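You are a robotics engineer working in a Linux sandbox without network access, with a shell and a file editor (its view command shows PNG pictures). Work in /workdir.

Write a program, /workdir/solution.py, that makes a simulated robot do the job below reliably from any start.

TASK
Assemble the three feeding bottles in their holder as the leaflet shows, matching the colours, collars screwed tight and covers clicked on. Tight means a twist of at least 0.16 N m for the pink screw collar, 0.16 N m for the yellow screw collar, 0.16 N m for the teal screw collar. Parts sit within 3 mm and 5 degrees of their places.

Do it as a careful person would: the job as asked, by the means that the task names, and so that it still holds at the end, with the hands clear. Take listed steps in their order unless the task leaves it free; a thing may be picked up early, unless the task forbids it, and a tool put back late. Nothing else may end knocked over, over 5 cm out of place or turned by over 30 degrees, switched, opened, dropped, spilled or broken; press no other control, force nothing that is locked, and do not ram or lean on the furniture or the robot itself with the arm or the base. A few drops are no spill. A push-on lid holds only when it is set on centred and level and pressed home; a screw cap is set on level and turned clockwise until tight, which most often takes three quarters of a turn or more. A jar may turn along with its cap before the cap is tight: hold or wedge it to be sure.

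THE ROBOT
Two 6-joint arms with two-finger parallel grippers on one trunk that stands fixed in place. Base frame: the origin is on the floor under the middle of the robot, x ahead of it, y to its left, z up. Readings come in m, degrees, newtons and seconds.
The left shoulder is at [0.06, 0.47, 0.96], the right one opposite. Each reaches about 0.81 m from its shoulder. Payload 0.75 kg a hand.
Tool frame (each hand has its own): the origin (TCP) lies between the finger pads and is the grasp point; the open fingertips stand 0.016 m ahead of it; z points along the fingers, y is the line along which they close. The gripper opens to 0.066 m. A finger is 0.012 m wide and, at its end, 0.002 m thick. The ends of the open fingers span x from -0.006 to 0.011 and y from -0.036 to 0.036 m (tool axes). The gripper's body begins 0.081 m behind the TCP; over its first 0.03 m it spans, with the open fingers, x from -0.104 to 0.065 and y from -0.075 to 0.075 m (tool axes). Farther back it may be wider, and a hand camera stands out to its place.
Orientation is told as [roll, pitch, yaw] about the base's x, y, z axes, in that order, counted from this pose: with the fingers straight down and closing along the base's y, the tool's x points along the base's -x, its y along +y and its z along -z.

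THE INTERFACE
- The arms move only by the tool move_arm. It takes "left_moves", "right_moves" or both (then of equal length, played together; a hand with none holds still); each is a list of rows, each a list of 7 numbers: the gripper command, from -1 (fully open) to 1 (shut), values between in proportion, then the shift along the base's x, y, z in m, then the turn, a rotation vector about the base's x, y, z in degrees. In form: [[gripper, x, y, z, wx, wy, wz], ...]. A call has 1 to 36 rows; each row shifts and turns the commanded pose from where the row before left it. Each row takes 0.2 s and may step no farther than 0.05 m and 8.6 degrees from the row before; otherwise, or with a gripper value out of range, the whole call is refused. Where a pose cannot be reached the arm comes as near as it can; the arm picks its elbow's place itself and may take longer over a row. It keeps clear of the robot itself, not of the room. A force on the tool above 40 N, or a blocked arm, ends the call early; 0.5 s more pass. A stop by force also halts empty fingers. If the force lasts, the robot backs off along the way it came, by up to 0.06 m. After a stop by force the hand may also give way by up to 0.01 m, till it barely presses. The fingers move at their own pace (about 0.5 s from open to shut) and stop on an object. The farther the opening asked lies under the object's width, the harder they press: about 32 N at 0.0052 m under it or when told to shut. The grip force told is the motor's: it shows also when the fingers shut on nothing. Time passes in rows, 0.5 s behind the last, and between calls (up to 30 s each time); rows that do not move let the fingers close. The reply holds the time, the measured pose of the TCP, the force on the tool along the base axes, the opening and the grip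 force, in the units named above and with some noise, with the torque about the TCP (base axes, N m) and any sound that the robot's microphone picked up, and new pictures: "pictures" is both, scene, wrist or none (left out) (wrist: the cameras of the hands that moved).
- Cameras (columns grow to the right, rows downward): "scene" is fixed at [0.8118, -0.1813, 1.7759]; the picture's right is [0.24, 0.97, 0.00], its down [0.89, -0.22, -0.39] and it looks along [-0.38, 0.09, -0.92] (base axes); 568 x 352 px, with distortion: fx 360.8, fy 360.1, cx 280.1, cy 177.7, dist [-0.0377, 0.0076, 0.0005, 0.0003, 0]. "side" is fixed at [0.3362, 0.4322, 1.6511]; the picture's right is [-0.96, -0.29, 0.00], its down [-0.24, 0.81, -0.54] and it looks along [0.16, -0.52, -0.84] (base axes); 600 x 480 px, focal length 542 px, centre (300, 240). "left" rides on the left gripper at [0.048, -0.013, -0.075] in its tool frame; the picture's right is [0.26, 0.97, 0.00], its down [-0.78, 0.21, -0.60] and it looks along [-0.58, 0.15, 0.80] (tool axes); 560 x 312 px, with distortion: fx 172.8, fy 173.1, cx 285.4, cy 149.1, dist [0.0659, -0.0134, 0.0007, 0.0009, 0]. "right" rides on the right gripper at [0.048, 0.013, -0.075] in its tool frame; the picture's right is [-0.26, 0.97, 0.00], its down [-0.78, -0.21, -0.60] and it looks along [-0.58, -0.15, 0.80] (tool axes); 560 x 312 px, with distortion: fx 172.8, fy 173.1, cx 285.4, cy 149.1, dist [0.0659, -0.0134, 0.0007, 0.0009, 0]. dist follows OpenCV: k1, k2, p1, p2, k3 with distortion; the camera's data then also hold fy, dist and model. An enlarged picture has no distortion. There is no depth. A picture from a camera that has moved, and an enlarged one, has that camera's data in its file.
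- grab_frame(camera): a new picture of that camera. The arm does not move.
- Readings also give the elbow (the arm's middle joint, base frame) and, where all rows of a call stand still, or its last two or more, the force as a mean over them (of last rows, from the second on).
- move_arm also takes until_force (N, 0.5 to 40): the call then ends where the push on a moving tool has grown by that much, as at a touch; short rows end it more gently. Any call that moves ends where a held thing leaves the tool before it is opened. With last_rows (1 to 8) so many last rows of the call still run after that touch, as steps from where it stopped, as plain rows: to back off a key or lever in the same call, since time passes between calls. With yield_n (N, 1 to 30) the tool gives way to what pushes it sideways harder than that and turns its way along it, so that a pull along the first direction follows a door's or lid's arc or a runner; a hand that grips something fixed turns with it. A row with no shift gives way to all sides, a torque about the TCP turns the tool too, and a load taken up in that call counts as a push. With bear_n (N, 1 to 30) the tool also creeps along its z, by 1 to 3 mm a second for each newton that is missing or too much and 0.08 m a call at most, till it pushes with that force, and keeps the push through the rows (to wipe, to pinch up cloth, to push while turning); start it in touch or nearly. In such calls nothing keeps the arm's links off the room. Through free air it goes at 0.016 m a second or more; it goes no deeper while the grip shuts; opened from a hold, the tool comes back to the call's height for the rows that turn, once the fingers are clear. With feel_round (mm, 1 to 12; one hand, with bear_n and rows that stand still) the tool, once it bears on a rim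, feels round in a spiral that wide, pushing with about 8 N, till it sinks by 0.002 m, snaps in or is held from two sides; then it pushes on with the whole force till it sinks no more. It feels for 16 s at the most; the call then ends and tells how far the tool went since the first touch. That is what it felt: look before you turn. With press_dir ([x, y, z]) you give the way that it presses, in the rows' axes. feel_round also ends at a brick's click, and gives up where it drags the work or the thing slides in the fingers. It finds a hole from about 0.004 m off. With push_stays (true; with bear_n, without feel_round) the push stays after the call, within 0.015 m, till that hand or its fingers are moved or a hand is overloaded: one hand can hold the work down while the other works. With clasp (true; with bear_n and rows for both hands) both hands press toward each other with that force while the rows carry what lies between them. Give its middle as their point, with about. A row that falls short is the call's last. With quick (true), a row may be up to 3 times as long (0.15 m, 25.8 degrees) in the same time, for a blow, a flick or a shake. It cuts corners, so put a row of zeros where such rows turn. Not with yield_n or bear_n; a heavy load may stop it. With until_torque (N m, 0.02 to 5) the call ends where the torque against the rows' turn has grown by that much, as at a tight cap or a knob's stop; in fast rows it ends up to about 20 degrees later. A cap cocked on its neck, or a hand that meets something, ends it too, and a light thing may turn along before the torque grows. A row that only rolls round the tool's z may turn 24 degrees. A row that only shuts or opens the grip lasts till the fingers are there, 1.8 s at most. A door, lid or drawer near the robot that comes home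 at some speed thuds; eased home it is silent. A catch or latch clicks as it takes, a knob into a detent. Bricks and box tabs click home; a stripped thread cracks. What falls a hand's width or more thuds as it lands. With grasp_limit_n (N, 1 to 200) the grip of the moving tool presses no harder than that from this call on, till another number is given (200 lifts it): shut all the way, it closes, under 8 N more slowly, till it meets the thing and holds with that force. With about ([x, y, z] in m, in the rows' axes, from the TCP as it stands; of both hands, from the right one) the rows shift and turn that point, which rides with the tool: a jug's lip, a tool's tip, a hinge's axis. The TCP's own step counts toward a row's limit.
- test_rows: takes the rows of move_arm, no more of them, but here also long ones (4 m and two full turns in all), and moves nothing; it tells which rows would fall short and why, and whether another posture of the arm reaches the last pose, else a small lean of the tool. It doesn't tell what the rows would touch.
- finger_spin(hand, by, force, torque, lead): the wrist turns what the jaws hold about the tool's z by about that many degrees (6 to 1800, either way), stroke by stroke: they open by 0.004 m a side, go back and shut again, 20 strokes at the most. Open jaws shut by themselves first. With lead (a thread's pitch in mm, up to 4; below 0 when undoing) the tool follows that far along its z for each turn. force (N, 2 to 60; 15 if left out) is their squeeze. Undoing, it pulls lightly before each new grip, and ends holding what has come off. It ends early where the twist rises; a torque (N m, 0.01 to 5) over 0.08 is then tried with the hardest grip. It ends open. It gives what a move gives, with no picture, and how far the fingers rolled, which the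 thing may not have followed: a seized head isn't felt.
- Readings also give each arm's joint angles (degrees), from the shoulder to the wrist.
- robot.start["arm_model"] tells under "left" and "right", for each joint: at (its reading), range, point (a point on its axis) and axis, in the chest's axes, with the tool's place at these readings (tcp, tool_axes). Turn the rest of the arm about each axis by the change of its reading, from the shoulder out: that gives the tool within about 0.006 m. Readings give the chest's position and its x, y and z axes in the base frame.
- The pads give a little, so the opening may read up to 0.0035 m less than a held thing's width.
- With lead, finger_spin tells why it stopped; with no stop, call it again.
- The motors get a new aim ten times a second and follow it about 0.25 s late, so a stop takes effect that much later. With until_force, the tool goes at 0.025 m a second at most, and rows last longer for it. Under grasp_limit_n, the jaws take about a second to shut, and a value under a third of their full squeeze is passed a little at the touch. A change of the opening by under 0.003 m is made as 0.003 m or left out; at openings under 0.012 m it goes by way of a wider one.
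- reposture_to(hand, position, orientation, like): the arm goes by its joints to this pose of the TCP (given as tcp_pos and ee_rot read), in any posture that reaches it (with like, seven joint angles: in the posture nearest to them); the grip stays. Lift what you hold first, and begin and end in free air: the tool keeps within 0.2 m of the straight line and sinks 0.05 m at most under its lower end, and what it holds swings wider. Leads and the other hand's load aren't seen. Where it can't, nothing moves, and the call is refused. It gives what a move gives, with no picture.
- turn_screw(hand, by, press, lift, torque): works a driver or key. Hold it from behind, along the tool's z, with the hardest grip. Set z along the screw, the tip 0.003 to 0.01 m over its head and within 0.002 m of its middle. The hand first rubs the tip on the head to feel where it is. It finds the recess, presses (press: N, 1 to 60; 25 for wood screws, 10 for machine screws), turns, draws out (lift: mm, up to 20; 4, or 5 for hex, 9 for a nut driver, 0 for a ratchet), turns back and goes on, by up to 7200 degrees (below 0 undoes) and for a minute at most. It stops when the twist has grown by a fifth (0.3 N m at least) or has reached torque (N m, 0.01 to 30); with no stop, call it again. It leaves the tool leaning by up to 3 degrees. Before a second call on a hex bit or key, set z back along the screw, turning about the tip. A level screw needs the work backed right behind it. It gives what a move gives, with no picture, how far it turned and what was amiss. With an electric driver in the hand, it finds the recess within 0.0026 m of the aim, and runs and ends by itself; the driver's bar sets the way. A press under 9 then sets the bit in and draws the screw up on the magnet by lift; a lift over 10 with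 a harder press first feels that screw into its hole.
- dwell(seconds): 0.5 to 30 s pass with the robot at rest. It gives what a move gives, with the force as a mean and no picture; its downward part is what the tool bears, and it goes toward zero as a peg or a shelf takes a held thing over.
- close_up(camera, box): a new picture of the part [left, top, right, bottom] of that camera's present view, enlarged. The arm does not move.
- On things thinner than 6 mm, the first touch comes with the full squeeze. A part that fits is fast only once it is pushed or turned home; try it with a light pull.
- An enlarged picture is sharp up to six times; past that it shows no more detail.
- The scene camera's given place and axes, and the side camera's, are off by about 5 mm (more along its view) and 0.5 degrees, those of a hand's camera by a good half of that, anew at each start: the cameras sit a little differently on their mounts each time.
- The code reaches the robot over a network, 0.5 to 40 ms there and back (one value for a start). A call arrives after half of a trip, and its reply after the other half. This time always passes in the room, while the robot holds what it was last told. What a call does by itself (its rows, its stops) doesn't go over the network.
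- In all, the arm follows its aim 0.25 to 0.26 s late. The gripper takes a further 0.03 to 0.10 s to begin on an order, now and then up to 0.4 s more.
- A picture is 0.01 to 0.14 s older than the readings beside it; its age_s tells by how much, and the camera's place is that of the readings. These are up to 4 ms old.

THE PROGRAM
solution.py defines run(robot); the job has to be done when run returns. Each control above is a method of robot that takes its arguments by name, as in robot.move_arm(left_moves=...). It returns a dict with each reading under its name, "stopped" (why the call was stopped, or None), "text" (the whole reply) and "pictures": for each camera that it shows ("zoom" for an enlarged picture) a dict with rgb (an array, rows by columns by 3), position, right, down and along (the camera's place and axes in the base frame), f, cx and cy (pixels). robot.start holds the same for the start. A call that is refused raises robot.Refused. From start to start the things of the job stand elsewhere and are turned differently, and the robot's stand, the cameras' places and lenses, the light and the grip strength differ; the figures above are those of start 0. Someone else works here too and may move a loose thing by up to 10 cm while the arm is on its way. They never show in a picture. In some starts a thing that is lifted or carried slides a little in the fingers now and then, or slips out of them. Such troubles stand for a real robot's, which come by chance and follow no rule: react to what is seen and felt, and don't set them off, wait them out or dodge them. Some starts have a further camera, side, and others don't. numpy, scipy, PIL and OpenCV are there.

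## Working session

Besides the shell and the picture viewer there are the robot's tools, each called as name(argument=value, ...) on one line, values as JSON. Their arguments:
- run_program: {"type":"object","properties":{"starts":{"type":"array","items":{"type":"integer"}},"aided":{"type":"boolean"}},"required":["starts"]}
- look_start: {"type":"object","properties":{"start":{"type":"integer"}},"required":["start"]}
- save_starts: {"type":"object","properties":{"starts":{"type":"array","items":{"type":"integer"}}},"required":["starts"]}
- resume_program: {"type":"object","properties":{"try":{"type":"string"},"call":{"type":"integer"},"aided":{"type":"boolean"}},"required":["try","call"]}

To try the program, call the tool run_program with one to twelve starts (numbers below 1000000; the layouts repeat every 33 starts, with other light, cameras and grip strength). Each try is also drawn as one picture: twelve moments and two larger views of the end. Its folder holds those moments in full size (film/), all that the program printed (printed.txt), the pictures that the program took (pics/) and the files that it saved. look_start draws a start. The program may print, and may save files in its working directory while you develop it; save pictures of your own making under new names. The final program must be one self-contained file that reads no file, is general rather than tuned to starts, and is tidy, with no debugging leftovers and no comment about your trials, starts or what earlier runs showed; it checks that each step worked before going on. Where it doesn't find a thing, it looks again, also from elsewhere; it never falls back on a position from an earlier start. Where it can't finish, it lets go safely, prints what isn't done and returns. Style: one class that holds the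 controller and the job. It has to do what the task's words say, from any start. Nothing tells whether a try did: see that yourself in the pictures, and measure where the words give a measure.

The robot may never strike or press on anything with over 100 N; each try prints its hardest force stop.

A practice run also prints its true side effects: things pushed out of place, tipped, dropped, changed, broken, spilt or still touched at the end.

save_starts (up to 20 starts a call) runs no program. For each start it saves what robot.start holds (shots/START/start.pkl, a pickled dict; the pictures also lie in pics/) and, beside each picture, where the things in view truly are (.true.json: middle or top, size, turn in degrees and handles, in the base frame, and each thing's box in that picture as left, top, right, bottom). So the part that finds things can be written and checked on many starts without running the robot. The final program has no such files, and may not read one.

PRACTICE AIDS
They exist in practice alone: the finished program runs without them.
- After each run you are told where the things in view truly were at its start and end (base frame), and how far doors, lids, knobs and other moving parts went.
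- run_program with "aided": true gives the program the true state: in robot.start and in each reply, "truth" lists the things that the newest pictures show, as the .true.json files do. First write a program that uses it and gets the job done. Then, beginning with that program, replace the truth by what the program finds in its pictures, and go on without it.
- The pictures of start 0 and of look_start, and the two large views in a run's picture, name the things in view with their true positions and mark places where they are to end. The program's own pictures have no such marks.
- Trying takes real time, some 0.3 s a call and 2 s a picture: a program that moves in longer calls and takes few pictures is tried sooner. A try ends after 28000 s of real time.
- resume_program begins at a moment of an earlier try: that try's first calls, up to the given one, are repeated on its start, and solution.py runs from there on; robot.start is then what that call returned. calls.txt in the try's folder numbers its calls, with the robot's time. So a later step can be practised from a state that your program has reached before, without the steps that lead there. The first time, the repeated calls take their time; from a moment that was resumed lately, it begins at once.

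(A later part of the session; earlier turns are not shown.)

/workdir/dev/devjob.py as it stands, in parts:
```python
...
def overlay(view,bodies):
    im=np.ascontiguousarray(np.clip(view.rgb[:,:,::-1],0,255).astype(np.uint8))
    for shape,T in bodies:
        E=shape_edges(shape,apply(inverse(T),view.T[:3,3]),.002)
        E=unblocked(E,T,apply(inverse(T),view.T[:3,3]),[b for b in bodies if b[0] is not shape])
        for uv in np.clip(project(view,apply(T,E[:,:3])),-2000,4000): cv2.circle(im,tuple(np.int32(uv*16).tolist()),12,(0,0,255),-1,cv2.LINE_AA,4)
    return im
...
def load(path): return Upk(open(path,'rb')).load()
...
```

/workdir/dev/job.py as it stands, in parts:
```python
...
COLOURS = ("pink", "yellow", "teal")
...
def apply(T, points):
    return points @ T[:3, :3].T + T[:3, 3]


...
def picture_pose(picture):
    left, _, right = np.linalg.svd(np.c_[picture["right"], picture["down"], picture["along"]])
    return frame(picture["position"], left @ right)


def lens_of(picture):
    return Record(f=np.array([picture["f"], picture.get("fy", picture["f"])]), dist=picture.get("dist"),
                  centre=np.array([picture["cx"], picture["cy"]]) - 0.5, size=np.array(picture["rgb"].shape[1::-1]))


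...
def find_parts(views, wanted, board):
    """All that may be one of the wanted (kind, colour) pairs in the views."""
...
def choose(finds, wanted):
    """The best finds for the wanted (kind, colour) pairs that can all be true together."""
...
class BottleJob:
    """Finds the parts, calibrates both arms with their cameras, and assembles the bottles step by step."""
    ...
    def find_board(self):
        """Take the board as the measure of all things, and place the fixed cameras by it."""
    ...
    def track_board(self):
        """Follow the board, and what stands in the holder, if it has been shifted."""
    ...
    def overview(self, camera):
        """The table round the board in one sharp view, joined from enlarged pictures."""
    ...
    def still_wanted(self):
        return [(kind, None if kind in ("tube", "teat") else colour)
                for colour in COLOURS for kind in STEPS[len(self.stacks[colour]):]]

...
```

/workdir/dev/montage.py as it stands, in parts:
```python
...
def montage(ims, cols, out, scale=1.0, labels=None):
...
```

```bash
cd /workdir/runs/025_start130; ls pics/*.png | wc -l; ls pics/*.png | xargs -n1 basename | tr '\n' ' ' | cut -c1-2500; echo; sed -n 100,150p calls.txt | cut -c1-160; cat ../../dev/devjob.py; cat ../../dev/w1.py; cat ../../dev/s2.py; cat ../../dev/montage.py
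```

```text
642
000_left.png 000_right.png 000_scene.png 000_side.png 004_scene.png 005_side.png 008_left.png 010_left.png 013_left.png 015_left.png 018_left.png 020_left.png 023_left.png 027_right.png 030_right.png 032_right.png 035_right.png 037_right.png 039_right.png 042_right.png 048_scene.png 049_zoom.png 050_zoom.png 051_zoom.png 052_zoom.png 053_zoom.png 054_zoom.png 055_zoom.png 056_zoom.png 057_zoom.png 058_zoom.png 059_zoom.png 060_zoom.png 061_zoom.png 064_zoom.png 066_zoom.png 068_zoom.png 075_zoom.png 078_zoom.png 080_zoom.png 082_zoom.png 087_zoom.png 091_zoom.png 093_zoom.png 102_zoom.png 104_zoom.png 106_zoom.png 110_zoom.png 114_zoom.png 117_zoom.png 119_zoom.png 126_scene.png 127_zoom.png 128_zoom.png 129_zoom.png 130_zoom.png 131_zoom.png 132_zoom.png 133_zoom.png 134_zoom.png 135_zoom.png 136_zoom.png 137_zoom.png 138_zoom.png 139_zoom.png 142_zoom.png 144_zoom.png 152_scene.png 153_zoom.png 154_zoom.png 155_zoom.png 156_zoom.png 157_zoom.png 158_zoom.png 159_zoom.png 160_zoom.png 161_zoom.png 162_zoom.png 163_zoom.png 164_zoom.png 165_zoom.png 168_zoom.png 170_zoom.png 176_scene.png 177_zoom.png 178_zoom.png 179_zoom.png 180_zoom.png 181_zoom.png 182_zoom.png 183_zoom.png 184_zoom.png 185_zoom.png 186_zoom.png 187_zoom.png 188_zoom.png 189_zoom.png 192_zoom.png 198_scene.png 199_zoom.png 200_zoom.png 201_zoom.png 202_zoom.png 203_zoom.png 204_zoom.png 205_zoom.png 206_zoom.png 207_zoom.png 208_zoom.png 209_zoom.png 210_zoom.png 211_zoom.png 213_zoom.png 214_zoom.png 215_zoom.png 216_zoom.png 217_zoom.png 218_zoom.png 219_zoom.png 220_zoom.png 221_zoom.png 224_zoom.png 225_zoom.png 226_zoom.png 227_zoom.png 228_zoom.png 229_zoom.png 230_zoom.png 231_zoom.png 232_zoom.png 234_zoom.png 235_zoom.png 236_zoom.png 237_zoom.png 238_zoom.png 239_zoom.png 243_zoom.png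 244_zoom.png 245_zoom.png 246_zoom.png 247_zoom.png 248_zoom.png 249_zoom.png 250_zoom.png 251_zoom.png 253_zoom.png 254_zoom.png 255_zoom.png 256_zoom.png 257_zoom.png 258_zoom.png 260_zoom.png 261_zoom.png 262_zoom.png 263_zoom.png 264_zoom.png 265_zoom.png 269_zoom.png 276_scene.png 277_zoom.png 278_zoom.png 279_zoom.png 280_zoom.png 281_zoom.png 282_zoom.png 283_zoom.png 284_zoom.png 285_zoom.png 286_zoom.png 287_zoom.png 288_zoom.png 289_zoom.png 291_zoom.png 292_zoom.png 293_zoom.png 294_zoom.png 295_zoom.png 296_zoom.png 297_zoom.png 298_zoom.png 299_zoom.png 301_zoom.png 302_zoom.png 303_zoom.png 304_zoom.png 305_zoom.png 306_zoom.png 307_zoom.png 308_zoom.png 309_zoom.png 312_zoom.png 3

100 153.8 s move_arm
101 153.8 s close_up
102 154.7 s move_arm
103 155.4 s move_arm
104 157.4 s move_arm
105 158.1 s move_arm
106 162.0 s move_arm
107 162.1 s grab_frame
108 162.1 s close_up
109 162.1 s close_up
110 162.2 s close_up
111 162.2 s close_up
112 162.2 s close_up
113 162.2 s close_up
114 162.3 s close_up
115 162.3 s close_up
116 162.3 s close_up
117 162.5 s close_up
118 162.5 s close_up
119 162.6 s close_up
120 162.6 s close_up
121 177.9 s move_arm
122 177.9 s close_up
123 179.2 s move_arm
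124 179.2 s close_up
125 179.9 s move_arm
126 180.6 s move_arm
127 182.6 s move_arm
128 183.3 s move_arm
129 187.2 s move_arm
130 189.0 s move_arm
131 189.0 s grab_frame
132 189.1 s close_up
133 189.2 s close_up
134 189.2 s close_up
135 189.2 s close_up
136 189.2 s close_up
137 189.2 s close_up
138 189.3 s close_up
139 189.3 s close_up
140 189.3 s close_up
141 189.5 s close_up
142 189.5 s close_up
143 189.6 s close_up
144 189.6 s close_up
145 203.4 s move_arm
146 203.4 s close_up
147 204.6 s move_arm
148 204.7 s close_up
149 205.4 s move_arm
150 206.2 s move_arm
import os
os.environ.setdefault('OMP_NUM_THREADS','1'); os.environ.setdefault('OPENBLAS_NUM_THREADS','1')
import pickle, time, traceback, glob, shutil
from job import *
cv2.setNumThreads(1)
np.set_printoptions(precision=3,suppress=True,linewidth=200)
class TimeUp(Exception): pass
class Proxy:
    cap=1e9
    def __init__(s,robot): s.r=robot; s.start=robot.start; s.n=0; s.Refused=robot.Refused; s.truth=robot.start.get('truth'); s.log=open('calls.log','w',buffering=1)
    def __getattr__(s,name):
        f=getattr(s.r,name)
        def call(**k):
            s.n+=1; r=f(**k)
            if r.get('time_s',0)>s.cap: raise TimeUp()
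            if r.get('truth'): s.truth=r['truth']
            if 'time_s' in r and 'left_tcp_pos' in r:
                h='left' if 'left_moves' in k or k.get('hand')=='left' else 'right'
                rows=np.array(k.get(h+'_moves',[[0]*7]))
                print(s.n,name,h[0],len(rows),'g%.2f'%rows[-1,0],(rows.sum(0)[1:]*[1e3,1e3,1e3,1,1,1]).round(1),{a:b for a,b in k.items() if 'moves' not in a},'t',r['time_s'],(np.array(r[h+'_tcp_pos'])*1e3).round(1),r[h+'_ee_rot'],'F',np.round(r[h+'_ft_force'],1),'M',np.round(r[h+'_moment'],2),'gap %.1f'%(r[h+'_finger_gap']*1e3),'%.1f'%r[h+'_gripper_force'],r['stopped'] or '',extra(r['text']),file=s.log)
            return r
        return call
def extra(text):
    return ' | '.join(l for l in text.split('\n') if l.strip() and not l.startswith(('left_','right_','time_s','chest')))
def overlay(view,bodies):
    im=np.ascontiguousarray(np.clip(view.rgb[:,:,::-1],0,255).astype(np.uint8))
    for shape,T in bodies:
        E=shape_edges(shape,apply(inverse(T),view.T[:3,3]),.002)
        E=unblocked(E,T,apply(inverse(T),view.T[:3,3]),[b for b in bodies if b[0] is not shape])
        for uv in np.clip(project(view,apply(T,E[:,:3])),-2000,4000): cv2.circle(im,tuple(np.int32(uv*16).tolist()),12,(0,0,255),-1,cv2.LINE_AA,4)
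    return im
def name_of(shape): return next(k for k,v in SHAPES.items() if v is shape)
def fmt(w):
    if isinstance(w,np.ndarray): return str(w.round(3 if np.abs(w).max()<1 else 1))
    if isinstance(w,float): return '%.3f'%w
    return str(w)
class Pk(pickle.Pickler):
    def persistent_id(s,o):
        if isinstance(o,Record) and hasattr(o,'stencils'): return name_of(o)
class Upk(pickle.Unpickler):
    def persistent_load(s,k): return SHAPES[k]
def load(path): return Upk(open(path,'rb')).load()
class Dev(BottleJob):
    def __init__(s,robot,resume=None):
        s.out=open('log.txt','w',buffering=1); os.makedirs('v',exist_ok=True); os.makedirs('ck',exist_ok=True); s.t0=time.time()
        p=Proxy(robot)
        if resume:
            s.__dict__.update(load(resume)); s.robot=p; s.MISHAPS=(RuntimeError,ValueError,robot.Refused); s.unsure=getattr(s,'unsure',set()); s.reading=dict(s.reading,**robot.start); [setattr(x,'level',getattr(x,'level',SEATS[x.kind][0]*MM)) for st in s.stacks.values() for x in st]; p.n=int(os.path.basename(resume).split('_')[0])
        else: super().__init__(p)
    def true_offset(s):
        return np.zeros(3)
    def note(s,*w):
        head='%4d %5.0f '%(s.robot.n,s.reading['time_s'])
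        if w[0]=='survey': return s.note_survey(w[1])
        if w[0]=='mishap': w=['MISHAP',str(w[1])[:150],'@',' '.join('%s:%d'%(f.name,f.lineno) for f in traceback.extract_tb(w[1].__traceback__)[1:])]
        if w[0]=='truth':
            if s.robot.truth:
                s.robot.grab_frame(camera='scene'); c=min(COLOURS,key=lambda c:norm(s.ring_pose(c)[:3,3]-w[1][:3,3]))
                t=[t for t in s.robot.truth if (c in t['name'] and t['centre'][2]>.8) or 'holder' in t['name']]; y={x['name'][-6:]:x['yaw'] for x in t}
                w=['  T',' | '.join('%s %s y%.0f t%s'%(t['name'][-6:],t['centre'][2],t['yaw'],t['tilt']) for t in t),'REL %.0f'%((y.get('collar',0)-y.get('bottle',0))%360)]
            else: return
        if w[0]=='mark':
            s.mark=w[2] if len(w)>2 else None
            with open('ck/%d_%s.pkl'%(s.robot.n,w[1].replace(' ','_')),'wb') as f: Pk(f).dump({k:v for k,v in s.__dict__.items() if k not in('robot','out','t0','MISHAPS')})
            print(head,'=====',w[1],'real %.0f cpu %.0f'%(time.time()-s.t0,time.process_time()),file=s.out); return
        if len(w)>2 and isinstance(w[2],Record) and hasattr(w[2],'rgb'):
            view,bodies,prior=w[2:5]; base='v/%04d_%s_%s'%(s.robot.n,w[0],w[1])
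            cv2.imwrite(base+'.jpg',overlay(view,bodies))
            pic=dict(view.picture); pic['rgb']=cv2.imencode('.png',pic['rgb'])[1]
            arm=min(s.arms,key=lambda a:norm(s.tool(a)[:3,3]-view.tool[:3,3]))
            with open(base+'.pkl','wb') as f: Pk(f).dump(dict(picture=pic,T=view.T,tool=view.tool,gain=arm.gain,arm=arm.name,squash=getattr(arm.held,'squash',1),gap=s.finger_gap(arm),bodies=bodies,prior=prior,board=s.board,all=s.bodies(),truth=s.robot.truth))
            shape,T=bodies[0]; a=frame(shape.anchor if w[0]!='stack' else UP*.1*(name_of(shape)[0]!='ring'))
            d=difference(respun(T,prior)@a,prior@a)/np.repeat([MM,DEG],3); more=''
            if w[0]=='inspect':
                G=inverse(view.tool)@T; more='in hand %s axis %s'%((apply(G,UP*GRIPS[w[1]][0][0]*MM)*1e3).round(1),G[:3,2].round(3))
            else: more='at %s tilt %.1f'%((apply(inverse(s.board)@T,shape.anchor*(w[0]=='locate'))*1e3).round(1),np.degrees(np.arccos(T[2,2])))
            print(head,w[0],w[1],'d',d.round(1),*['%.2f'%x for x in w[5:]],more,file=s.out); return
        print(head,*map(fmt,w),file=s.out)
    def note_survey(s,views):
        for k,v in enumerate(views): cv2.imwrite('v/%04d_survey%d.jpg'%(s.robot.n,k),overlay(v,[(p.shape,p.T) for p in s.loose]))
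        if len(s.loose)<len(s.still_wanted()) or len(s.loose)==15:
          with open('v/%04d_survey.pkl'%s.robot.n,'wb') as f: Pk(f).dump(dict(views=[Record(**dict(vars(v),rgb=cv2.imencode('.png',v.rgb.clip(0,255).astype(np.uint8))[1],code=None,seen=cv2.imencode('.png',(v.seen*255).astype(np.uint8))[1])) for v in views],board=s.board,leaflet=s.leaflet,wanted=s.still_wanted(),truth=s.robot.start.get('truth')))
        s.note('surveyed',len(s.loose),'of',len(s.still_wanted()),' '.join('%s%s:t%.0f/q%.2f'%((p.colour or '')[:1],p.kind[:3],np.degrees(np.arccos(p.T[2,2])),p.quality) for p in s.loose))
def main(robot,f,resume=None,cls=Dev,cap=1e9):
    Proxy.cap=cap
    j=cls(robot,resume)
    try: f(j)
    except TimeUp: pass
    except Exception: traceback.print_exc(file=j.out); print(traceback.format_exc()[-300:])
    j.note('end real %.0f cpu %.0f'%(time.time()-j.t0,time.process_time()))
from devjob import *
import sys
def restore(path):
    j=BottleJob.__new__(BottleJob); j.__dict__.update(load(path)); return j
if __name__=='__main__':
    j=restore(sorted(glob.glob('../runs/023_start122/ck/8[5-9]*cover_1.pkl'))[0]); p=j.loose[0]; arm=j.arms[1]
    print(p.T.round(3),apply(inverse(j.leaflet),p.T[:3,3]),np.degrees(arm.errors[:6]),arm.errors[6:9]); H=grasps('cover')
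    for careful in (False,True):
        c,P=j.pick_costs(arm,p,p.T,np.ones(len(H),bool),careful); print(careful,c.min(),np.isfinite(c).sum())
    poses=(p.T@j.TURNS)[:,None]@H.pose; q=j.joints_for(arm,poses); ok=np.isfinite(q).all(-1)&(np.abs(poses[...,2,1])<.72)
    s=strain(q); print(ok.sum(),np.isfinite(s[ok]).sum())
    i=np.argsort(np.where(ok,s+(poses[...,2,1]/.3)**2,np.inf).ravel())[:6]
    for k in i:
        a,b=np.unravel_index(k,s.shape); P=poses[a,b]; pts=hand_points(.061)
        print('%.1f'%s[a,b],np.degrees(q[a,b]).round(),np.degrees(j.joints_for(arm,frame(UP*.03)@P)).round(),'slant %.0f'%np.degrees(H.slant[b]),P[:3,2].round(2),P[:3,1].round(2),'low %.3f'%(apply(P,pts[:,:3])[:,2].min()-j.board[2,3]))
from devjob import *
import sys,collections
def load_view(path):
    d=load(path); pic=d['picture']; pic['rgb']=cv2.imdecode(pic['rgb'],1); v=make_view(pic,d['gain'],d['T']); v.doubt=.3; v.tool=d['tool']; v.picture=pic
    return d,v
if __name__=='__main__':
  res=collections.defaultdict(list)
  for run in sorted(glob.glob('../runs/021_*')):
    L=open(run+'/log.txt').read().split('\n'); first=[]
    for i,l in enumerate(L):
        if 'seat cost' in l and len(L)>i+2 and ' stack ' in L[i+2]: first.append(L[i+2].split())
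    for w in first:
        d,v=load_view(run+'/v/%04d_stack_%s.pkl'%(int(w[0]),w[3])); di=load(glob.glob(run+'/v/%04d_inspect_*.pkl'%int(w[0]))[0])
        shape,T=d['bodies'][-1]; kind=name_of(shape)[0]
        others=di['bodies']+[b for b in d['all'] if b[0] is not shape or norm(b[1][:3,3]-T[:3,3])>.02]
        others=di['bodies']+d['bodies'][:-1]+[b for b in d['all'] if norm((b[1][:3,3]-T[:3,3])[:2])>.03]
        fit=align([v],stack_edges([(shape,0)],others),T,shape.anchor,[.001]*2+[.002]+[.02]*3,search_widths([v],T[:3,3],1.5),.25*MM)
        hs,hT=di['bodies'][0]; hide(v,apply(hT,hs.skin)); a,sh=likeness([v],shape,T)
        if kind not in('ring',): res[kind].append('%s/%s:%.2f,%.2f'%(run[-3:],w[0],fit.support,sh[0]))
  for k,v in res.items(): print(k,' '.join(v))
import sys, cv2, numpy as np
def montage(ims, cols, out, scale=1.0, labels=None):
    ims=[cv2.imread(i) if isinstance(i,str) else i for i in ims]
    ims=[cv2.resize(i,None,fx=scale,fy=scale,interpolation=cv2.INTER_CUBIC if scale>1 else cv2.INTER_AREA) for i in ims]
    h=max(i.shape[0] for i in ims); w=max(i.shape[1] for i in ims)
    rows=(len(ims)+cols-1)//cols
    M=np.zeros((rows*h,cols*w,3),np.uint8)
    for k,i in enumerate(ims):
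        r,c=divmod(k,cols); M[r*h:r*h+i.shape[0],c*w:c*w+i.shape[1]]=i
        if labels: cv2.putText(M,str(labels[k]),(c*w+3,r*h+14),0,0.5,(0,255,255),1)
    cv2.imwrite(out,M)
```

```bash
cd /workdir/dev; cat ../runs/025_start130/pics/049_zoom.json; echo; cat > rp.py <<'EOF'
# replay fixed-camera surveys from the pictures of a self-contained run
from devjob import *
import json,sys
from PIL import Image
def pic(run,n):
    f=glob.glob('../runs/%s/pics/%03d_*.json'%(run,n))[0]; d=json.load(open(f)); d['rgb']=np.array(Image.open(f[:-4]+'png').convert('RGB')); return d
class Feed:
    def __init__(s,run): s.run=run; s.n=0; s.have=sorted(int(os.path.basename(f).split('_')[0]) for f in glob.glob('../runs/%s/pics/*.json'%run))
    def nxt(s):
        n=min(k for k in s.have if k>=s.n); s.n=n+1; return pic(s.run,n)
    def grab_frame(s,camera): return dict(pictures={camera:s.nxt()})
    def close_up(s,camera,box): return dict(pictures=dict(zoom=s.nxt()))
def make(run,first=4):
    j=BottleJob.__new__(BottleJob); j.robot=Feed(run); j.arms=[]; j.fixed_cameras=[]
    for name in ('scene','side'):
        f='../runs/%s/pics/000_%s.json'%(run,name)
        if os.path.exists(f):
            d=json.load(open(f)); d['rgb']=np.array(Image.open(f[:-4]+'png').convert('RGB')); j.fixed_cameras.append(Record(name=name,lens=lens_of(d),T=picture_pose(d),gain=None))
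    j.board=j.leaflet=None; j.loose=[]; j.stacks={c:[] for c in COLOURS}; j.unsure=set(); j.robot.n=first; j.find_board(); return j
if __name__=='__main__':
    j=make(sys.argv[1]); j.robot.n=int(sys.argv[2]); j.track_board(); views=[j.overview(c) for c in j.fixed_cameras]
    finds=find_parts(views,j.still_wanted(),j.board); j.loose=choose(finds,j.still_wanted())
    for f in sorted(finds,key=lambda f:(f.kind,str(f.colour),-f.quality)):
        if f.kind in sys.argv[3:]: print(f.kind,f.colour,apply(f.T,f.shape.middle).round(3),'tilt %.0f sup %.2f share %.2f score %.0f'%(np.degrees(np.arccos(f.T[2,2])),f.support,f.share,f.score),'*'*any(f is p for p in j.loose))
    for k,v in enumerate(views): cv2.imwrite('v/rp%d.png'%k,overlay(v,[(p.shape,p.T) for p in j.loose]))
EOF
python rp.py 025_start130 48 bottle; python -c "
import cv2
for k in (0,1): print(cv2.imread('/workdir/dev/v/rp%d.png'%k).shape)"
```

```text
{"position": [0.7037, -0.5, 2.0694], "right": [0.7779, 0.6284, 0.0], "down": [0.579, -0.7167, -0.3886], "along": [-0.2442, 0.3023, -0.9214], "f": 1243.6, "cx": 477.0, "cy": 405.7, "age_s": 0.044}
bottle pink [ 0.358 -0.001  0.799] tilt 0 sup 0.87 share 0.49 score 1240 *
bottle pink [0.449 0.239 0.799] tilt 0 sup 0.28 share 0.29 score 278 
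bottle pink [0.361 0.107 0.799] tilt 0 sup 0.23 share 0.20 score 151 
bottle pink [0.44  0.268 0.768] tilt 99 sup 0.19 share 0.18 score 141 
bottle pink [0.339 0.024 0.77 ] tilt 93 sup 0.03 share 0.16 score 18 
bottle teal [0.449 0.239 0.799] tilt 0 sup 0.83 share 0.44 score 1244 *
bottle teal [0.361 0.107 0.799] tilt 0 sup 0.23 share 0.20 score 155 
bottle teal [0.442 0.263 0.77 ] tilt 78 sup 0.16 share 0.17 score 110 
bottle teal [0.327 0.012 0.77 ] tilt 91 sup 0.06 share 0.21 score 39 
bottle teal [0.339 0.024 0.77 ] tilt 93 sup 0.03 share 0.16 score 18 
bottle yellow [0.361 0.107 0.799] tilt 0 sup 0.84 share 0.35 score 962 *
bottle yellow [0.449 0.239 0.799] tilt 0 sup 0.28 share 0.29 score 279 
bottle yellow [0.44  0.268 0.768] tilt 99 sup 0.19 share 0.18 score 142 
bottle yellow [0.327 0.012 0.77 ] tilt 91 sup 0.06 share 0.21 score 38 
bottle yellow [0.339 0.024 0.77 ] tilt 93 sup 0.03 share 0.16 score 17 
(882, 1164, 3)
(742, 859, 3)
```

```bash
cd /workdir/dev; python -c "
from montage import *
ns=[66,68,142,144,168,170,192,269,312]
import glob
montage([glob.glob('../runs/025_start130/pics/%03d_*.png'%n)[0] for n in ns],3,'v/m.png',.8,ns)"
```

```text
(no output)
```

View /workdir/dev/v/m.png

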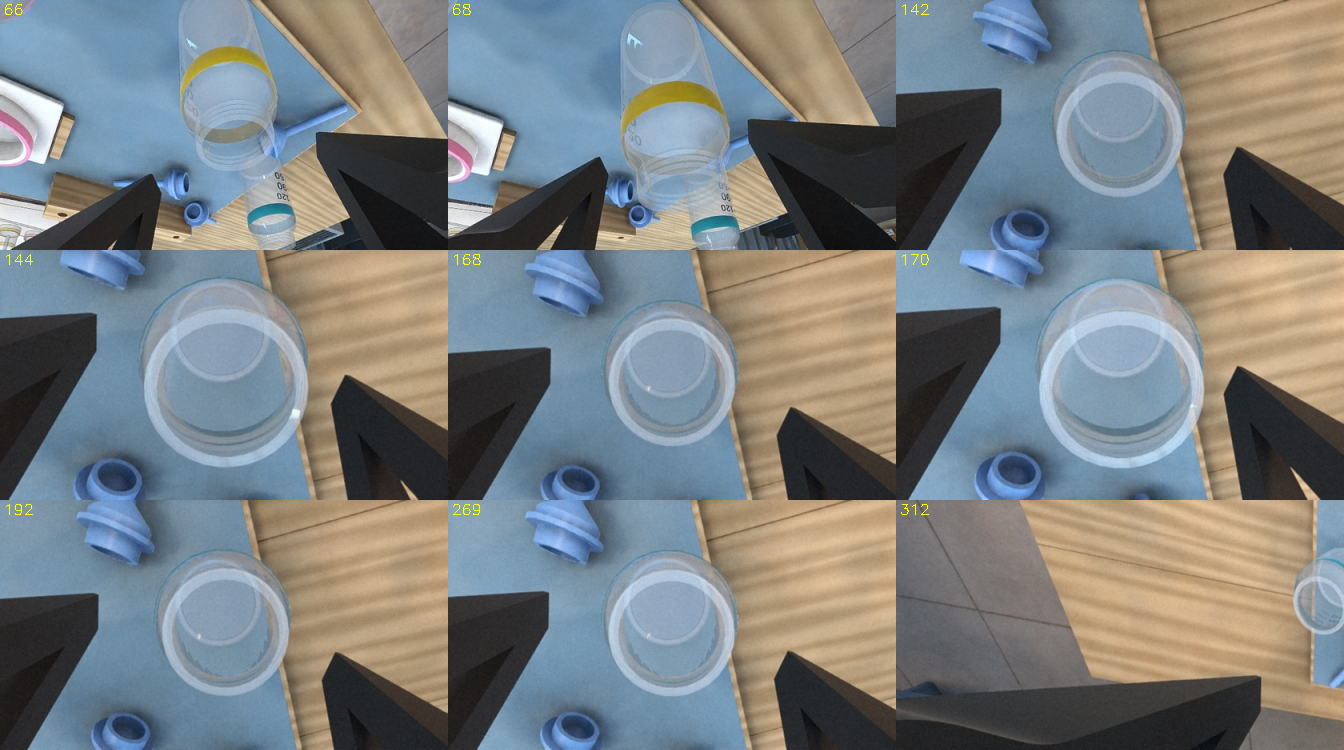

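```bash
cd /workdir/dev; cat src/50_hand.py src/70_plan.py
```

```text
# ---------------------------------------------------------------- the gripper and its grasps

FULL_GAP = 0.066
# Sections of a finger (mm, tool frame): z, x from and to, and y from and to beyond half the gap.
FINGER = np.array([(-70, -20, 22, 3, 25), (-35, -22, 27, 2, 25), (0, -11, 13, 0, 9), (16, -6, 6.5, 0, 2.5)])
# Boxes (mm, tool frame) round the rail, the two camera housings and the wrist.
HAND_BOXES = (((-28, -76, -112), (33, 76, -74)), ((-106, -24, -130), (-56, 24, -76)), ((38, -26, -97), (66, 26, -72)),
              ((-56, -26, -180), (26, 26, -112)), ((-36, -36, -235), (36, 36, -180)))
# Where each kind of part is taken (mm): height on its axis, how far ahead of the TCP that lies, its width there.
GRIPS = {"bottle": ((72, 3, 50), (55, 3, 50), (72, 9, 50)), "tube": ((77.5, 9, 36.2),), "teat": ((15.5, 9.5, 30.2),),
         "collar": ((13, 10, 47.2),), "cover": ((22, 4, 45.4), (22, 9, 45.4))}
# The same for a part that lies so badly that it must first be taken somewhere else and set down in the open.
SPARE_GRIPS = {"bottle": ((16, 11, 50), (36, 11, 50), (101, 11, 37.4)), "tube": ((77.5, 12, 36.2),),
               "teat": ((1.5, 12, 36.6), (35, 12, 11.8)), "collar": ((8, 13, 47.2),),
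               "cover": ((9, 12, 46), (32, 12, 45))}
GRIP_FORCES = {"bottle": 16, "tube": 14, "teat": 5, "collar": 16, "cover": 14}
# For each kind (mm): its place above the bottle's foot, and how far over that place it clears what is there,
# is lined up, is lowered to, must have got to, and is let go.
SEATS = {"bottle": (0, 40, 31, 12, 18, 1), "tube": (29.8, 90, 28, 12, 22, 22), "teat": (108.6, 26, 14, -1, 4, 4),
         "collar": (95.2, 69, 27, 5, 10, 10), "cover": (112.2, 54, 12, 0, 5, 5)}
# Close fits are hooked on aslant: the tilt (degrees) and, in mm, the bore's radius, the height of the boss
# that goes into it, and how far beside the boss the low side of the rim comes down.
HOOKS = {"teat": (18, 13.5, 8.4, 4), "cover": (9, 20.5, 6, 3)}
# The collar's thread: how far it sinks and turns. The twist read when it is tight allows for the joints' friction.
THREAD_DEPTH, THREAD_TURN, TIGHT_TWIST = 6.5 * MM, 720 * DEG, 0.36
# Tipped this far on the edge of its foot, a bottle is wedged in its ring, more and more firmly.
WEDGE_TILTS, FOOT_RADIUS = np.array([7, 8, 9]) * DEG, 22.5 * MM
# How far each finger stands off a part: as it is taken (in the open, or where room is short), left, or turned.
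OPEN_MARGIN, TIGHT_MARGIN, LEAVING_MARGIN, STROKE_MARGIN = 8 * MM, 4 * MM, 5 * MM, 4 * MM
# Grasps from this risk on are a last resort, and then the fingers may brush what is round the part by so much.
LAST_RESORT, BRUSH = 7, 3 * MM


def hand_points(gap, brush=0.0):
    """Points on the gripper's outside (tool frame), each with the room it needs and how much its room counts."""
    fingers = []
    for z in (16, 11, 5, -2, -10, -18, -26, -35, -46, -58, -70):
        x0, x1, y0, y1 = (np.interp(z, FINGER[:, 0], FINGER[:, k]) for k in range(1, 5))
        fingers += [(x, side * (y + gap / MM / 2), z) for x in np.linspace(x0, x1, 3 if z > -15 else 5)
                    for y in (y0, y1) for side in (1, -1)]
    body = []
    for low, high in HAND_BOXES:
        grid = np.stack(np.meshgrid(*(np.linspace(a, b, int((b - a) / 17) + 2) for a, b in zip(low, high))), -1)
        body.append(grid[((grid == low) | (grid == high)).any(-1)])
    points = np.vstack([fingers, *body]) * MM
    behind = 0.016 - points[:, 2]
    return np.c_[points, np.interp(behind, (0, 0.08), (MM, 4 * MM)) - brush, np.interp(behind, (0.01, 0.04), (4, 1))]


def grasp_table(poses, width, risk=0.0, slant=0.0, suits=False):
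    """Grasps: tool pose in the part's frame (but for a turn about its axis), width held, risk, slant from the top,
    and whether the grasp suits the work in the holder, where the camera must see under the part."""
    columns = dict(width=width, risk=risk, slant=slant, suits=suits)
    table = np.zeros(poses.size // 16, [("pose", float, (4, 4))] + [(name, np.asarray(column).dtype)
                                                                   for name, column in columns.items()])
    table["pose"] = poses.reshape(-1, 4, 4)
    for name, column in columns.items():
        table[name] = np.ravel(column)
    return table


def grasps_across(height, ahead, slants, skews=(0,)):
    """Tool poses that close across a part's axis, with their slants, skews, and whether the camera is underneath."""
    slant, skew, roll = np.meshgrid(np.multiply(slants, DEG), np.multiply(skews, DEG), (0, np.pi))
    poses = frame(UP * height * MM) @ turn(0, skew) @ tool_pose((0, 0, 0), 0, slant, roll) @ frame(-UP * ahead * MM)
    return poses, slant, np.abs(skew), roll == 0


def grasps_along(height, depth, leans, skews):
    """Tool poses that pinch a tube's head from both ends, with the fingertips so far from its axis, and their skews."""
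    lean, skew, roll = np.meshgrid(np.multiply(leans, DEG), np.multiply(skews, DEG), (-90 * DEG, 90 * DEG))
    ends = frame([-depth * MM, 0, height * MM]) @ turn(2, lean) @ tool_pose((0, 0, 0), 0, 90 * DEG + skew, roll)
    return ends @ frame(-UP * 0.016), np.abs(skew)


@cache
def grasps(kind):
    """All grasps of a kind of part. A tube in a tight corner may be pulled out by its stem, boss or head."""
    tables = []
    for height, ahead, width in GRIPS[kind]:
        poses, slant, _, camera_under = grasps_across(height, ahead, range(0, 181, 5))
        tables.append(grasp_table(poses, width * MM, 0.0, slant, camera_under))
    for height, ahead, width in SPARE_GRIPS[kind]:
        poses, _, skew, _ = grasps_across(height, ahead, range(0, 181, 5), (-10, 0, 10))
        tables.append(grasp_table(poses, width * MM, np.where(skew > 0, LAST_RESORT, 3.0)))
    if kind == "tube":
        for height, ahead, risk in ((52, 11, 1), (36, 11, 1.5), (20, 11, 2), (55, 14, 2.5), (36, 14, 3)):
            poses, slant, skew, _ = grasps_across(height, ahead, range(30, 151, 10), (-25, 0, 25))
            tables.append(grasp_table(poses, 7.8 * MM, risk + 2 * np.abs(slant - 90 * DEG) + 3 * skew))
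        tables.append(grasp_table(grasps_across(83, 15, range(15, 50, 10))[0], 25.6 * MM, 3.0))
        poses, skew = grasps_along(76, 7, range(-40, 41, 20), (-15, 0, 15))
        tables.append(grasp_table(poses, 23 * MM, 4 + 4 * skew))
        for height, depth, width, risk in ((76.5, 10, 21, 0), (74.5, 13.8, 9, 2)):
            poses, skew = grasps_along(height, depth, range(-42, 43, 3), range(-24, 25, 4))
            tables.append(grasp_table(poses, width * MM, LAST_RESORT + risk + 4 * skew))
        poses, slant, skew, _ = grasps_across(54, 13.5, range(40, 141, 5), range(-25, 26, 10))
        tables.append(grasp_table(poses, 7.8 * MM, LAST_RESORT + 2 * np.abs(slant - 90 * DEG) + 3 * skew))
    return np.concatenate(tables).view(np.recarray)


def opening(width, margin):
    return min(width + 2 * margin, FULL_GAP)


def strain(q):
    """How awkward postures are: 1 or more for each joint near a limit or a singularity, infinite beyond."""
    waist, shoulder, elbow, twist, pitch, roll = np.moveaxis(q / DEG, -1, 0)
    near = np.stack([(52 - elbow) / 14, (elbow - 128) / 20, (38 - pitch) / 14, (pitch - 90) / 20, (shoulder - 52) / 14,
                     (np.abs(waist) - 90) / 20, (np.abs(twist) - 90) / 45, (np.abs(roll) - 100) / 45])
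    cost = (np.maximum(near, 0) ** 2 + 6 * np.maximum(near - 1.1, 0)).sum(0) + 0.15 * (twist ** 2 + roll ** 2) / 90 ** 2
    return np.where((np.moveaxis(near, 0, -1) < (1.7, 1.15, 1.9, 1.15, 1.15, 1.15, 1.15, 1.4)).all(-1), cost, np.inf)


def tipped(foot, way, angle):
    """The foot of a bottle that is tipped sideways on its edge."""
    edge = foot[:3, 3] + FOOT_RADIUS * way
    return frame(edge, rotation(np.cross(UP, way) * angle)) @ frame(-edge) @ foot


def way_down(kind, side=None):
    """Poses of a part, from its place, on its way there. With a side, its rim dips there, is drawn against the boss
    and then levels out."""
    line_up, lowered = np.array(SEATS[kind][2:4]) * MM
    if side is None:
        return frame(UP * np.array([[line_up], [lowered]]))
    tilt, (bore, boss, beside) = HOOKS[kind][0] * DEG, np.array(HOOKS[kind][1:]) * MM
    stages = ((tilt, beside, line_up), (tilt, beside, boss - 4.5 * MM), (tilt, -2.2 * MM, boss - 4.5 * MM),
              (0, -1.7 * MM, lowered))
    return np.array([frame(side * (bore + out) + UP * up, rotation(np.cross(UP, side) * angle)) @ frame(-side * bore)
                     for angle, out, up in stages])


def backed_off(T, distance):
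    """Tool poses drawn back half along the fingers and half upward."""
    return frame(unit(UP - T[..., :3, 2]) * distance) @ T

    # ---- choosing grasps

    def rate(self, arm, T, holds, margin, bodies=None, lifts=(0,), turns=TURNS, brush=0.0):
        """Cost of each grasp (columns) at each turn about the axis (rows) of a part at pose T, and the tool poses.

        The fingers are open by a margin, and the tool must also reach the poses lifts higher.
        Without bodies, only the ground is kept clear of.
        """
        poses = (T @ turns)[:, None] @ holds.pose
        cost = np.where((poses[..., 2, 2] < 0.05) & (np.abs(poses[..., 2, 1]) < 0.72), 0.0, np.inf)
        if abs(T[2, 2]) < 0.8:
            cost += (poses[..., 2, 1] / 0.3) ** 2
        for lift in lifts:
            usable = np.isfinite(cost)
            cost[usable] += strain(self.joints_for(arm, frame(UP * lift) @ poses[usable])) / len(lifts)
        ground = ground_height(apply(inverse(self.board), T[:3, 3]), (BOARD,) if bodies is None else ())
        for width in np.unique(holds.width):
            points = hand_points(opening(width, margin), brush)
            usable = np.isfinite(cost) & (holds.width == width)
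            lowest = (poses[usable][:, 2] @ np.c_[points[:, :3], np.ones(len(points))].T).min(1)
            cost[usable] += np.where(lowest > self.board[2, 3] + ground, 0, np.inf)
            usable &= np.isfinite(cost)
            if bodies is not None and usable.any():
                room = np.concatenate([np.minimum(self.clearance(chunk, points, bodies, 0.012),
                                                  self.clearance(backed_off(chunk, 0.025), points, bodies, 0.012))
                                       for chunk in np.array_split(poses[usable], usable.sum() // 150 + 1)])
                cost[usable] += np.where(room > 0, 2 * (1 - room / 0.012) ** 2, np.inf)
        return cost, poses

    def seat_pose(self, kind, colour):
        return self.ring_pose(colour) @ frame(UP * SEATS[kind][0] * MM)

    def rate_seat(self, arm, kind, colour, holds):
        _, clear, _, lowered, _, drop = np.array(SEATS[kind]) * MM
        lowest = min(lowered + 2 * MM, drop)
        return self.rate(arm, frame(UP * lowest) @ self.seat_pose(kind, colour), holds, LEAVING_MARGIN, self.bodies(),
                         (0, clear - lowest))[0]

    def plan_seat(self, arm, colour):
        """The poses, from its place, by which the held part gets there; None if its grasp does not allow that."""
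        part, options = arm.held, []
        ahead = unit(np.cross(part.grasp[:3, 1], UP))
        for side in (ahead, -ahead, None) if part.kind in HOOKS else (None,):
            way = way_down(part.kind, side)
            ends = np.array([frame(rotation=way[0, :3, :3]) @ part.grasp, part.grasp])
            cost = self.rate_seat(arm, part.kind, colour, grasp_table(ends, part.width).view(np.recarray)).max(1)
            extra = 4 if side is None else ((np.arccos(-ends[0, 2, 2]) - 35 * DEG) / (45 * DEG)) ** 2
            if cost.min() < 7:
                options.append((cost.min() + extra, self.TURNS[np.argmin(cost)] @ way))
        return min(options, key=lambda option: option[0])[1] if options else None

    def seat_costs(self, arm, kind, colour):
        """For each grasp, the cost of setting the part into its place with it."""
        holds = grasps(kind)
        cost = np.full(len(holds), np.inf)
        usable = holds.suits & (holds.slant > 17 * DEG) & (holds.slant < 82 * DEG)
        cost[usable] = self.rate_seat(arm, kind, colour, holds[usable]).min(0)
        return cost + ((holds.slant - 35 * DEG) / (45 * DEG)) ** 2

    def pick_costs(self, arm, part, T, usable, careful=True, margin=OPEN_MARGIN, brush=0.0):
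        """For each of the usable grasps, the cost of taking the part from pose T with it, and the tool's pose."""
        holds = grasps(part.kind)
        cost, poses = np.full(len(holds), np.inf), np.zeros_like(holds.pose)
        if usable.any():
            bodies = self.bodies([part]) + [(part.shape, T)] if careful else None
            costs, options = self.rate(arm, T, holds[usable], margin, bodies, (0, 0.03), brush=brush)
            cost[usable], poses[usable] = costs.min(0), options[costs.argmin(0), np.arange(usable.sum())]
        return cost, poses

    def free_spots(self, part):
        """Places on the mat, in front of the holder or beside it, with room round them."""
        spots = np.moveaxis(np.mgrid[-0.125:0.06:0.02, -0.3:0.31:0.02, 0:1], 0, -1).reshape(-1, 3)
        room = np.minimum(box_distance(spots, *JIG) + 0.01, box_distance(spots, *RACK))
        preference = np.abs(spots[:, 1]) * 0.1 + np.maximum(spots[:, 0], 0) * 0.2
        spots = apply(self.board, spots)
        for shape, T in self.bodies([part]):
            room = np.minimum(room, norm((spots[:, None] - apply(T, shape.skin[::5]))[..., :2]).min(1))
        chosen = []
        for index in np.argsort(preference - np.minimum(room, 0.075)):
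            if room[index] > part.shape.radius + 0.012 and all(norm(spots[index] - spot) > 0.055 for spot in chosen):
                chosen.append(spots[index])
        return chosen[:8]

    def has_room(self, part, T):
        """Whether a part at pose T lies on the board, clear of everything."""
        skin = apply(T, part.shape.skin[::3])
        local = apply(inverse(self.board), skin)
        rooms = [shape_distance(shape, apply(inverse(pose), skin)).min() for shape, pose in self.neighbours(T, [part])]
        rooms += [box_distance(local, *box).min() for box in (JIG, RACK)]
        return min(rooms) > 0.008 and (np.abs(local[:, :2]) < BOARD[1][:2]).all()

    def stances(self, part, lying):
        """Ways to set a part down on the mat: its pose at rest, its pose as it is let go, and a cost."""
        kind, shape, result = part.kind, part.shape, []
        lie = next(tilt for tilt, _, _ in RESTS[kind] if tilt > 60)
        for spot in self.free_spots(part):
            if lying:
                for heading in np.arange(0, 360, 20) * DEG:
                    T = resting_pose(shape, spot, heading, [lie], self.board)
                    T = frame((spot - apply(T, shape.middle)) * [1, 1, 0]) @ T
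                    result.append((T, T, 1.0))
            elif kind != "tube":
                T = frame(spot)
                result.append((T, T, 0.0))
                for lean in {"teat": (15, 30), "collar": (15, 30), "cover": (12,)}.get(kind, ()):
                    result += [(T, resting_pose(shape, spot, heading, [lean], self.board), lean / 12)
                               for heading in np.arange(0, 360, 45) * DEG]
        return [stance for stance in result if self.has_room(part, stance[1])]

    def best_stance(self, part, offers, finishes):
        """The best way to set the part down so that some arm can then take it to its place, or None.

        offers: (arm, grasps, their costs so far); finishes: (arm, cost of seating with each grasp).
        """
        def onward(T, careful):
            key = (T.tobytes(), careful)
            if key not in known:
                known[key] = min((self.pick_costs(arm, part, T, np.isfinite(cost), careful)[0] + cost).min()
                                 for arm, cost in finishes)
            return known[key]

        def judge(stance, offer, careful):
            (rest, release, cost), (arm, holds, before) = stance, offer
            costs, poses = self.rate(arm, release, holds, LEAVING_MARGIN, self.bodies([part]) if careful else None,
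                                     (0, 0.03))
            row, index = np.unravel_index(np.argmin(costs + before), costs.shape)
            cost += costs[row, index] + before[index]
            if np.isfinite(cost):
                cost += min(onward(rest, careful), 30)
            return Record(cost=cost, arm=arm, index=index, pose=poses[row, index], rest=rest)

        known, best = {}, Record(cost=np.inf)
        for lying in (False, True):
            rough = [(judge(stance, offer, False).cost, stance, offer)
                     for stance in self.stances(part, lying) for offer in offers]
            for rank, (cost, stance, offer) in enumerate(sorted(rough, key=lambda option: option[0])[:40]):
                if cost + rank / 8 < best.cost:
                    best = min(best, judge(stance, offer, True), key=lambda option: option.cost)
            if best.cost < 8:
                break
        return best if np.isfinite(best.cost) else None

    def plan_pick(self, part, colour, detours=True):
        """How to take a part that is meant for a ring, directly or to set it down for a better grasp; or None."""
        holds = grasps(part.kind)
        finishes = [(arm, self.seat_costs(arm, part.kind, colour)) for arm in self.arms]
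        best = Record(cost=np.inf)
        for extra, margin in ((0, OPEN_MARGIN), (2, TIGHT_MARGIN)):
            for arm, finish in finishes if best.cost > extra else ():
                cost, poses = self.pick_costs(arm, part, part.T, np.isfinite(finish), margin=margin)
                cost += finish + extra
                index = np.argmin(cost)
                if cost[index] < best.cost:
                    best = Record(arm=arm, pose=poses[index], width=holds.width[index], margin=margin,
                                  cost=cost[index], direct=True)
        for extra, margin, brush in ((3, OPEN_MARGIN, 0), (5, TIGHT_MARGIN, 0), (9, TIGHT_MARGIN, BRUSH))[:3 * detours]:
            offers, poses = [], {}
            for arm in self.arms if best.cost > 2.5 * extra - 3 else ():
                cost, options = self.pick_costs(arm, part, part.T, (holds.risk < LAST_RESORT) | (brush > 0), True,
                                                margin, brush)
                cost += holds.risk
                usable = np.argsort(cost)[:40]
                usable = usable[cost[usable] < cost.min() + 4]
                if len(usable):
                    offers.append((arm, holds[usable], cost[usable]))
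                    poses[arm.name] = options[usable], holds.width[usable]
            stance = self.best_stance(part, offers, finishes) if offers else None
            if stance and stance.cost + extra < best.cost:
                pose, width = (column[stance.index] for column in poses[stance.arm.name])
                best = Record(arm=stance.arm, pose=pose, width=width, margin=margin, cost=stance.cost + extra,
                              direct=False, rest=stance.rest)
        return best if np.isfinite(best.cost) else None

    def plan_strokes(self, colour, lean):
        """How to turn a collar: arm, grasp, the way to tip the bottle, and the turns at which a stroke starts and ends."""
        holds = grasps("collar")
        holds = holds[holds.suits & (holds.slant > 12 * DEG) & (holds.slant < 72 * DEG)]
        holds.pose = frame(-UP * 0.002) @ holds.pose
        foot, level = self.ring_pose(colour), frame(UP * SEATS["collar"][0] * MM)
        angles = np.arange(165, -166, -5) * DEG
        plans = []
        for arm in self.arms:
            upright = self.rate(arm, foot @ level, holds, STROKE_MARGIN, self.bodies(), (0, THREAD_DEPTH),
                                turn(2, angles))[0]
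            sideways = unit(np.cross(UP, foot[:3, 3] - arm.shoulder))
            for way in (sideways, -sideways) if lean else (sideways,):
                cost = np.maximum(upright, self.rate(arm, tipped(foot, way, lean) @ level, holds, 0,
                                                     self.bodies(self.stacks[colour]), (0,), turn(2, angles))[0])
                for steps in range(4, 10 if lean else 25):
                    worst = (np.lib.stride_tricks.sliding_window_view(cost, steps + 1, 0).max(-1) + holds.slant
                             + (12 if lean else 30) / steps)
                    first, index = np.unravel_index(worst.argmin(), worst.shape)
                    plans.append(Record(arm=arm, hold=holds.pose[index], way=way, lean=lean, cost=worst.min(),
                                        first=angles[first], last=angles[first + steps]))
        best = min(plans, key=lambda plan: plan.cost)
        if not np.isfinite(best.cost):
            raise RuntimeError(f"there is no way to turn the {colour} collar")
        return best
```

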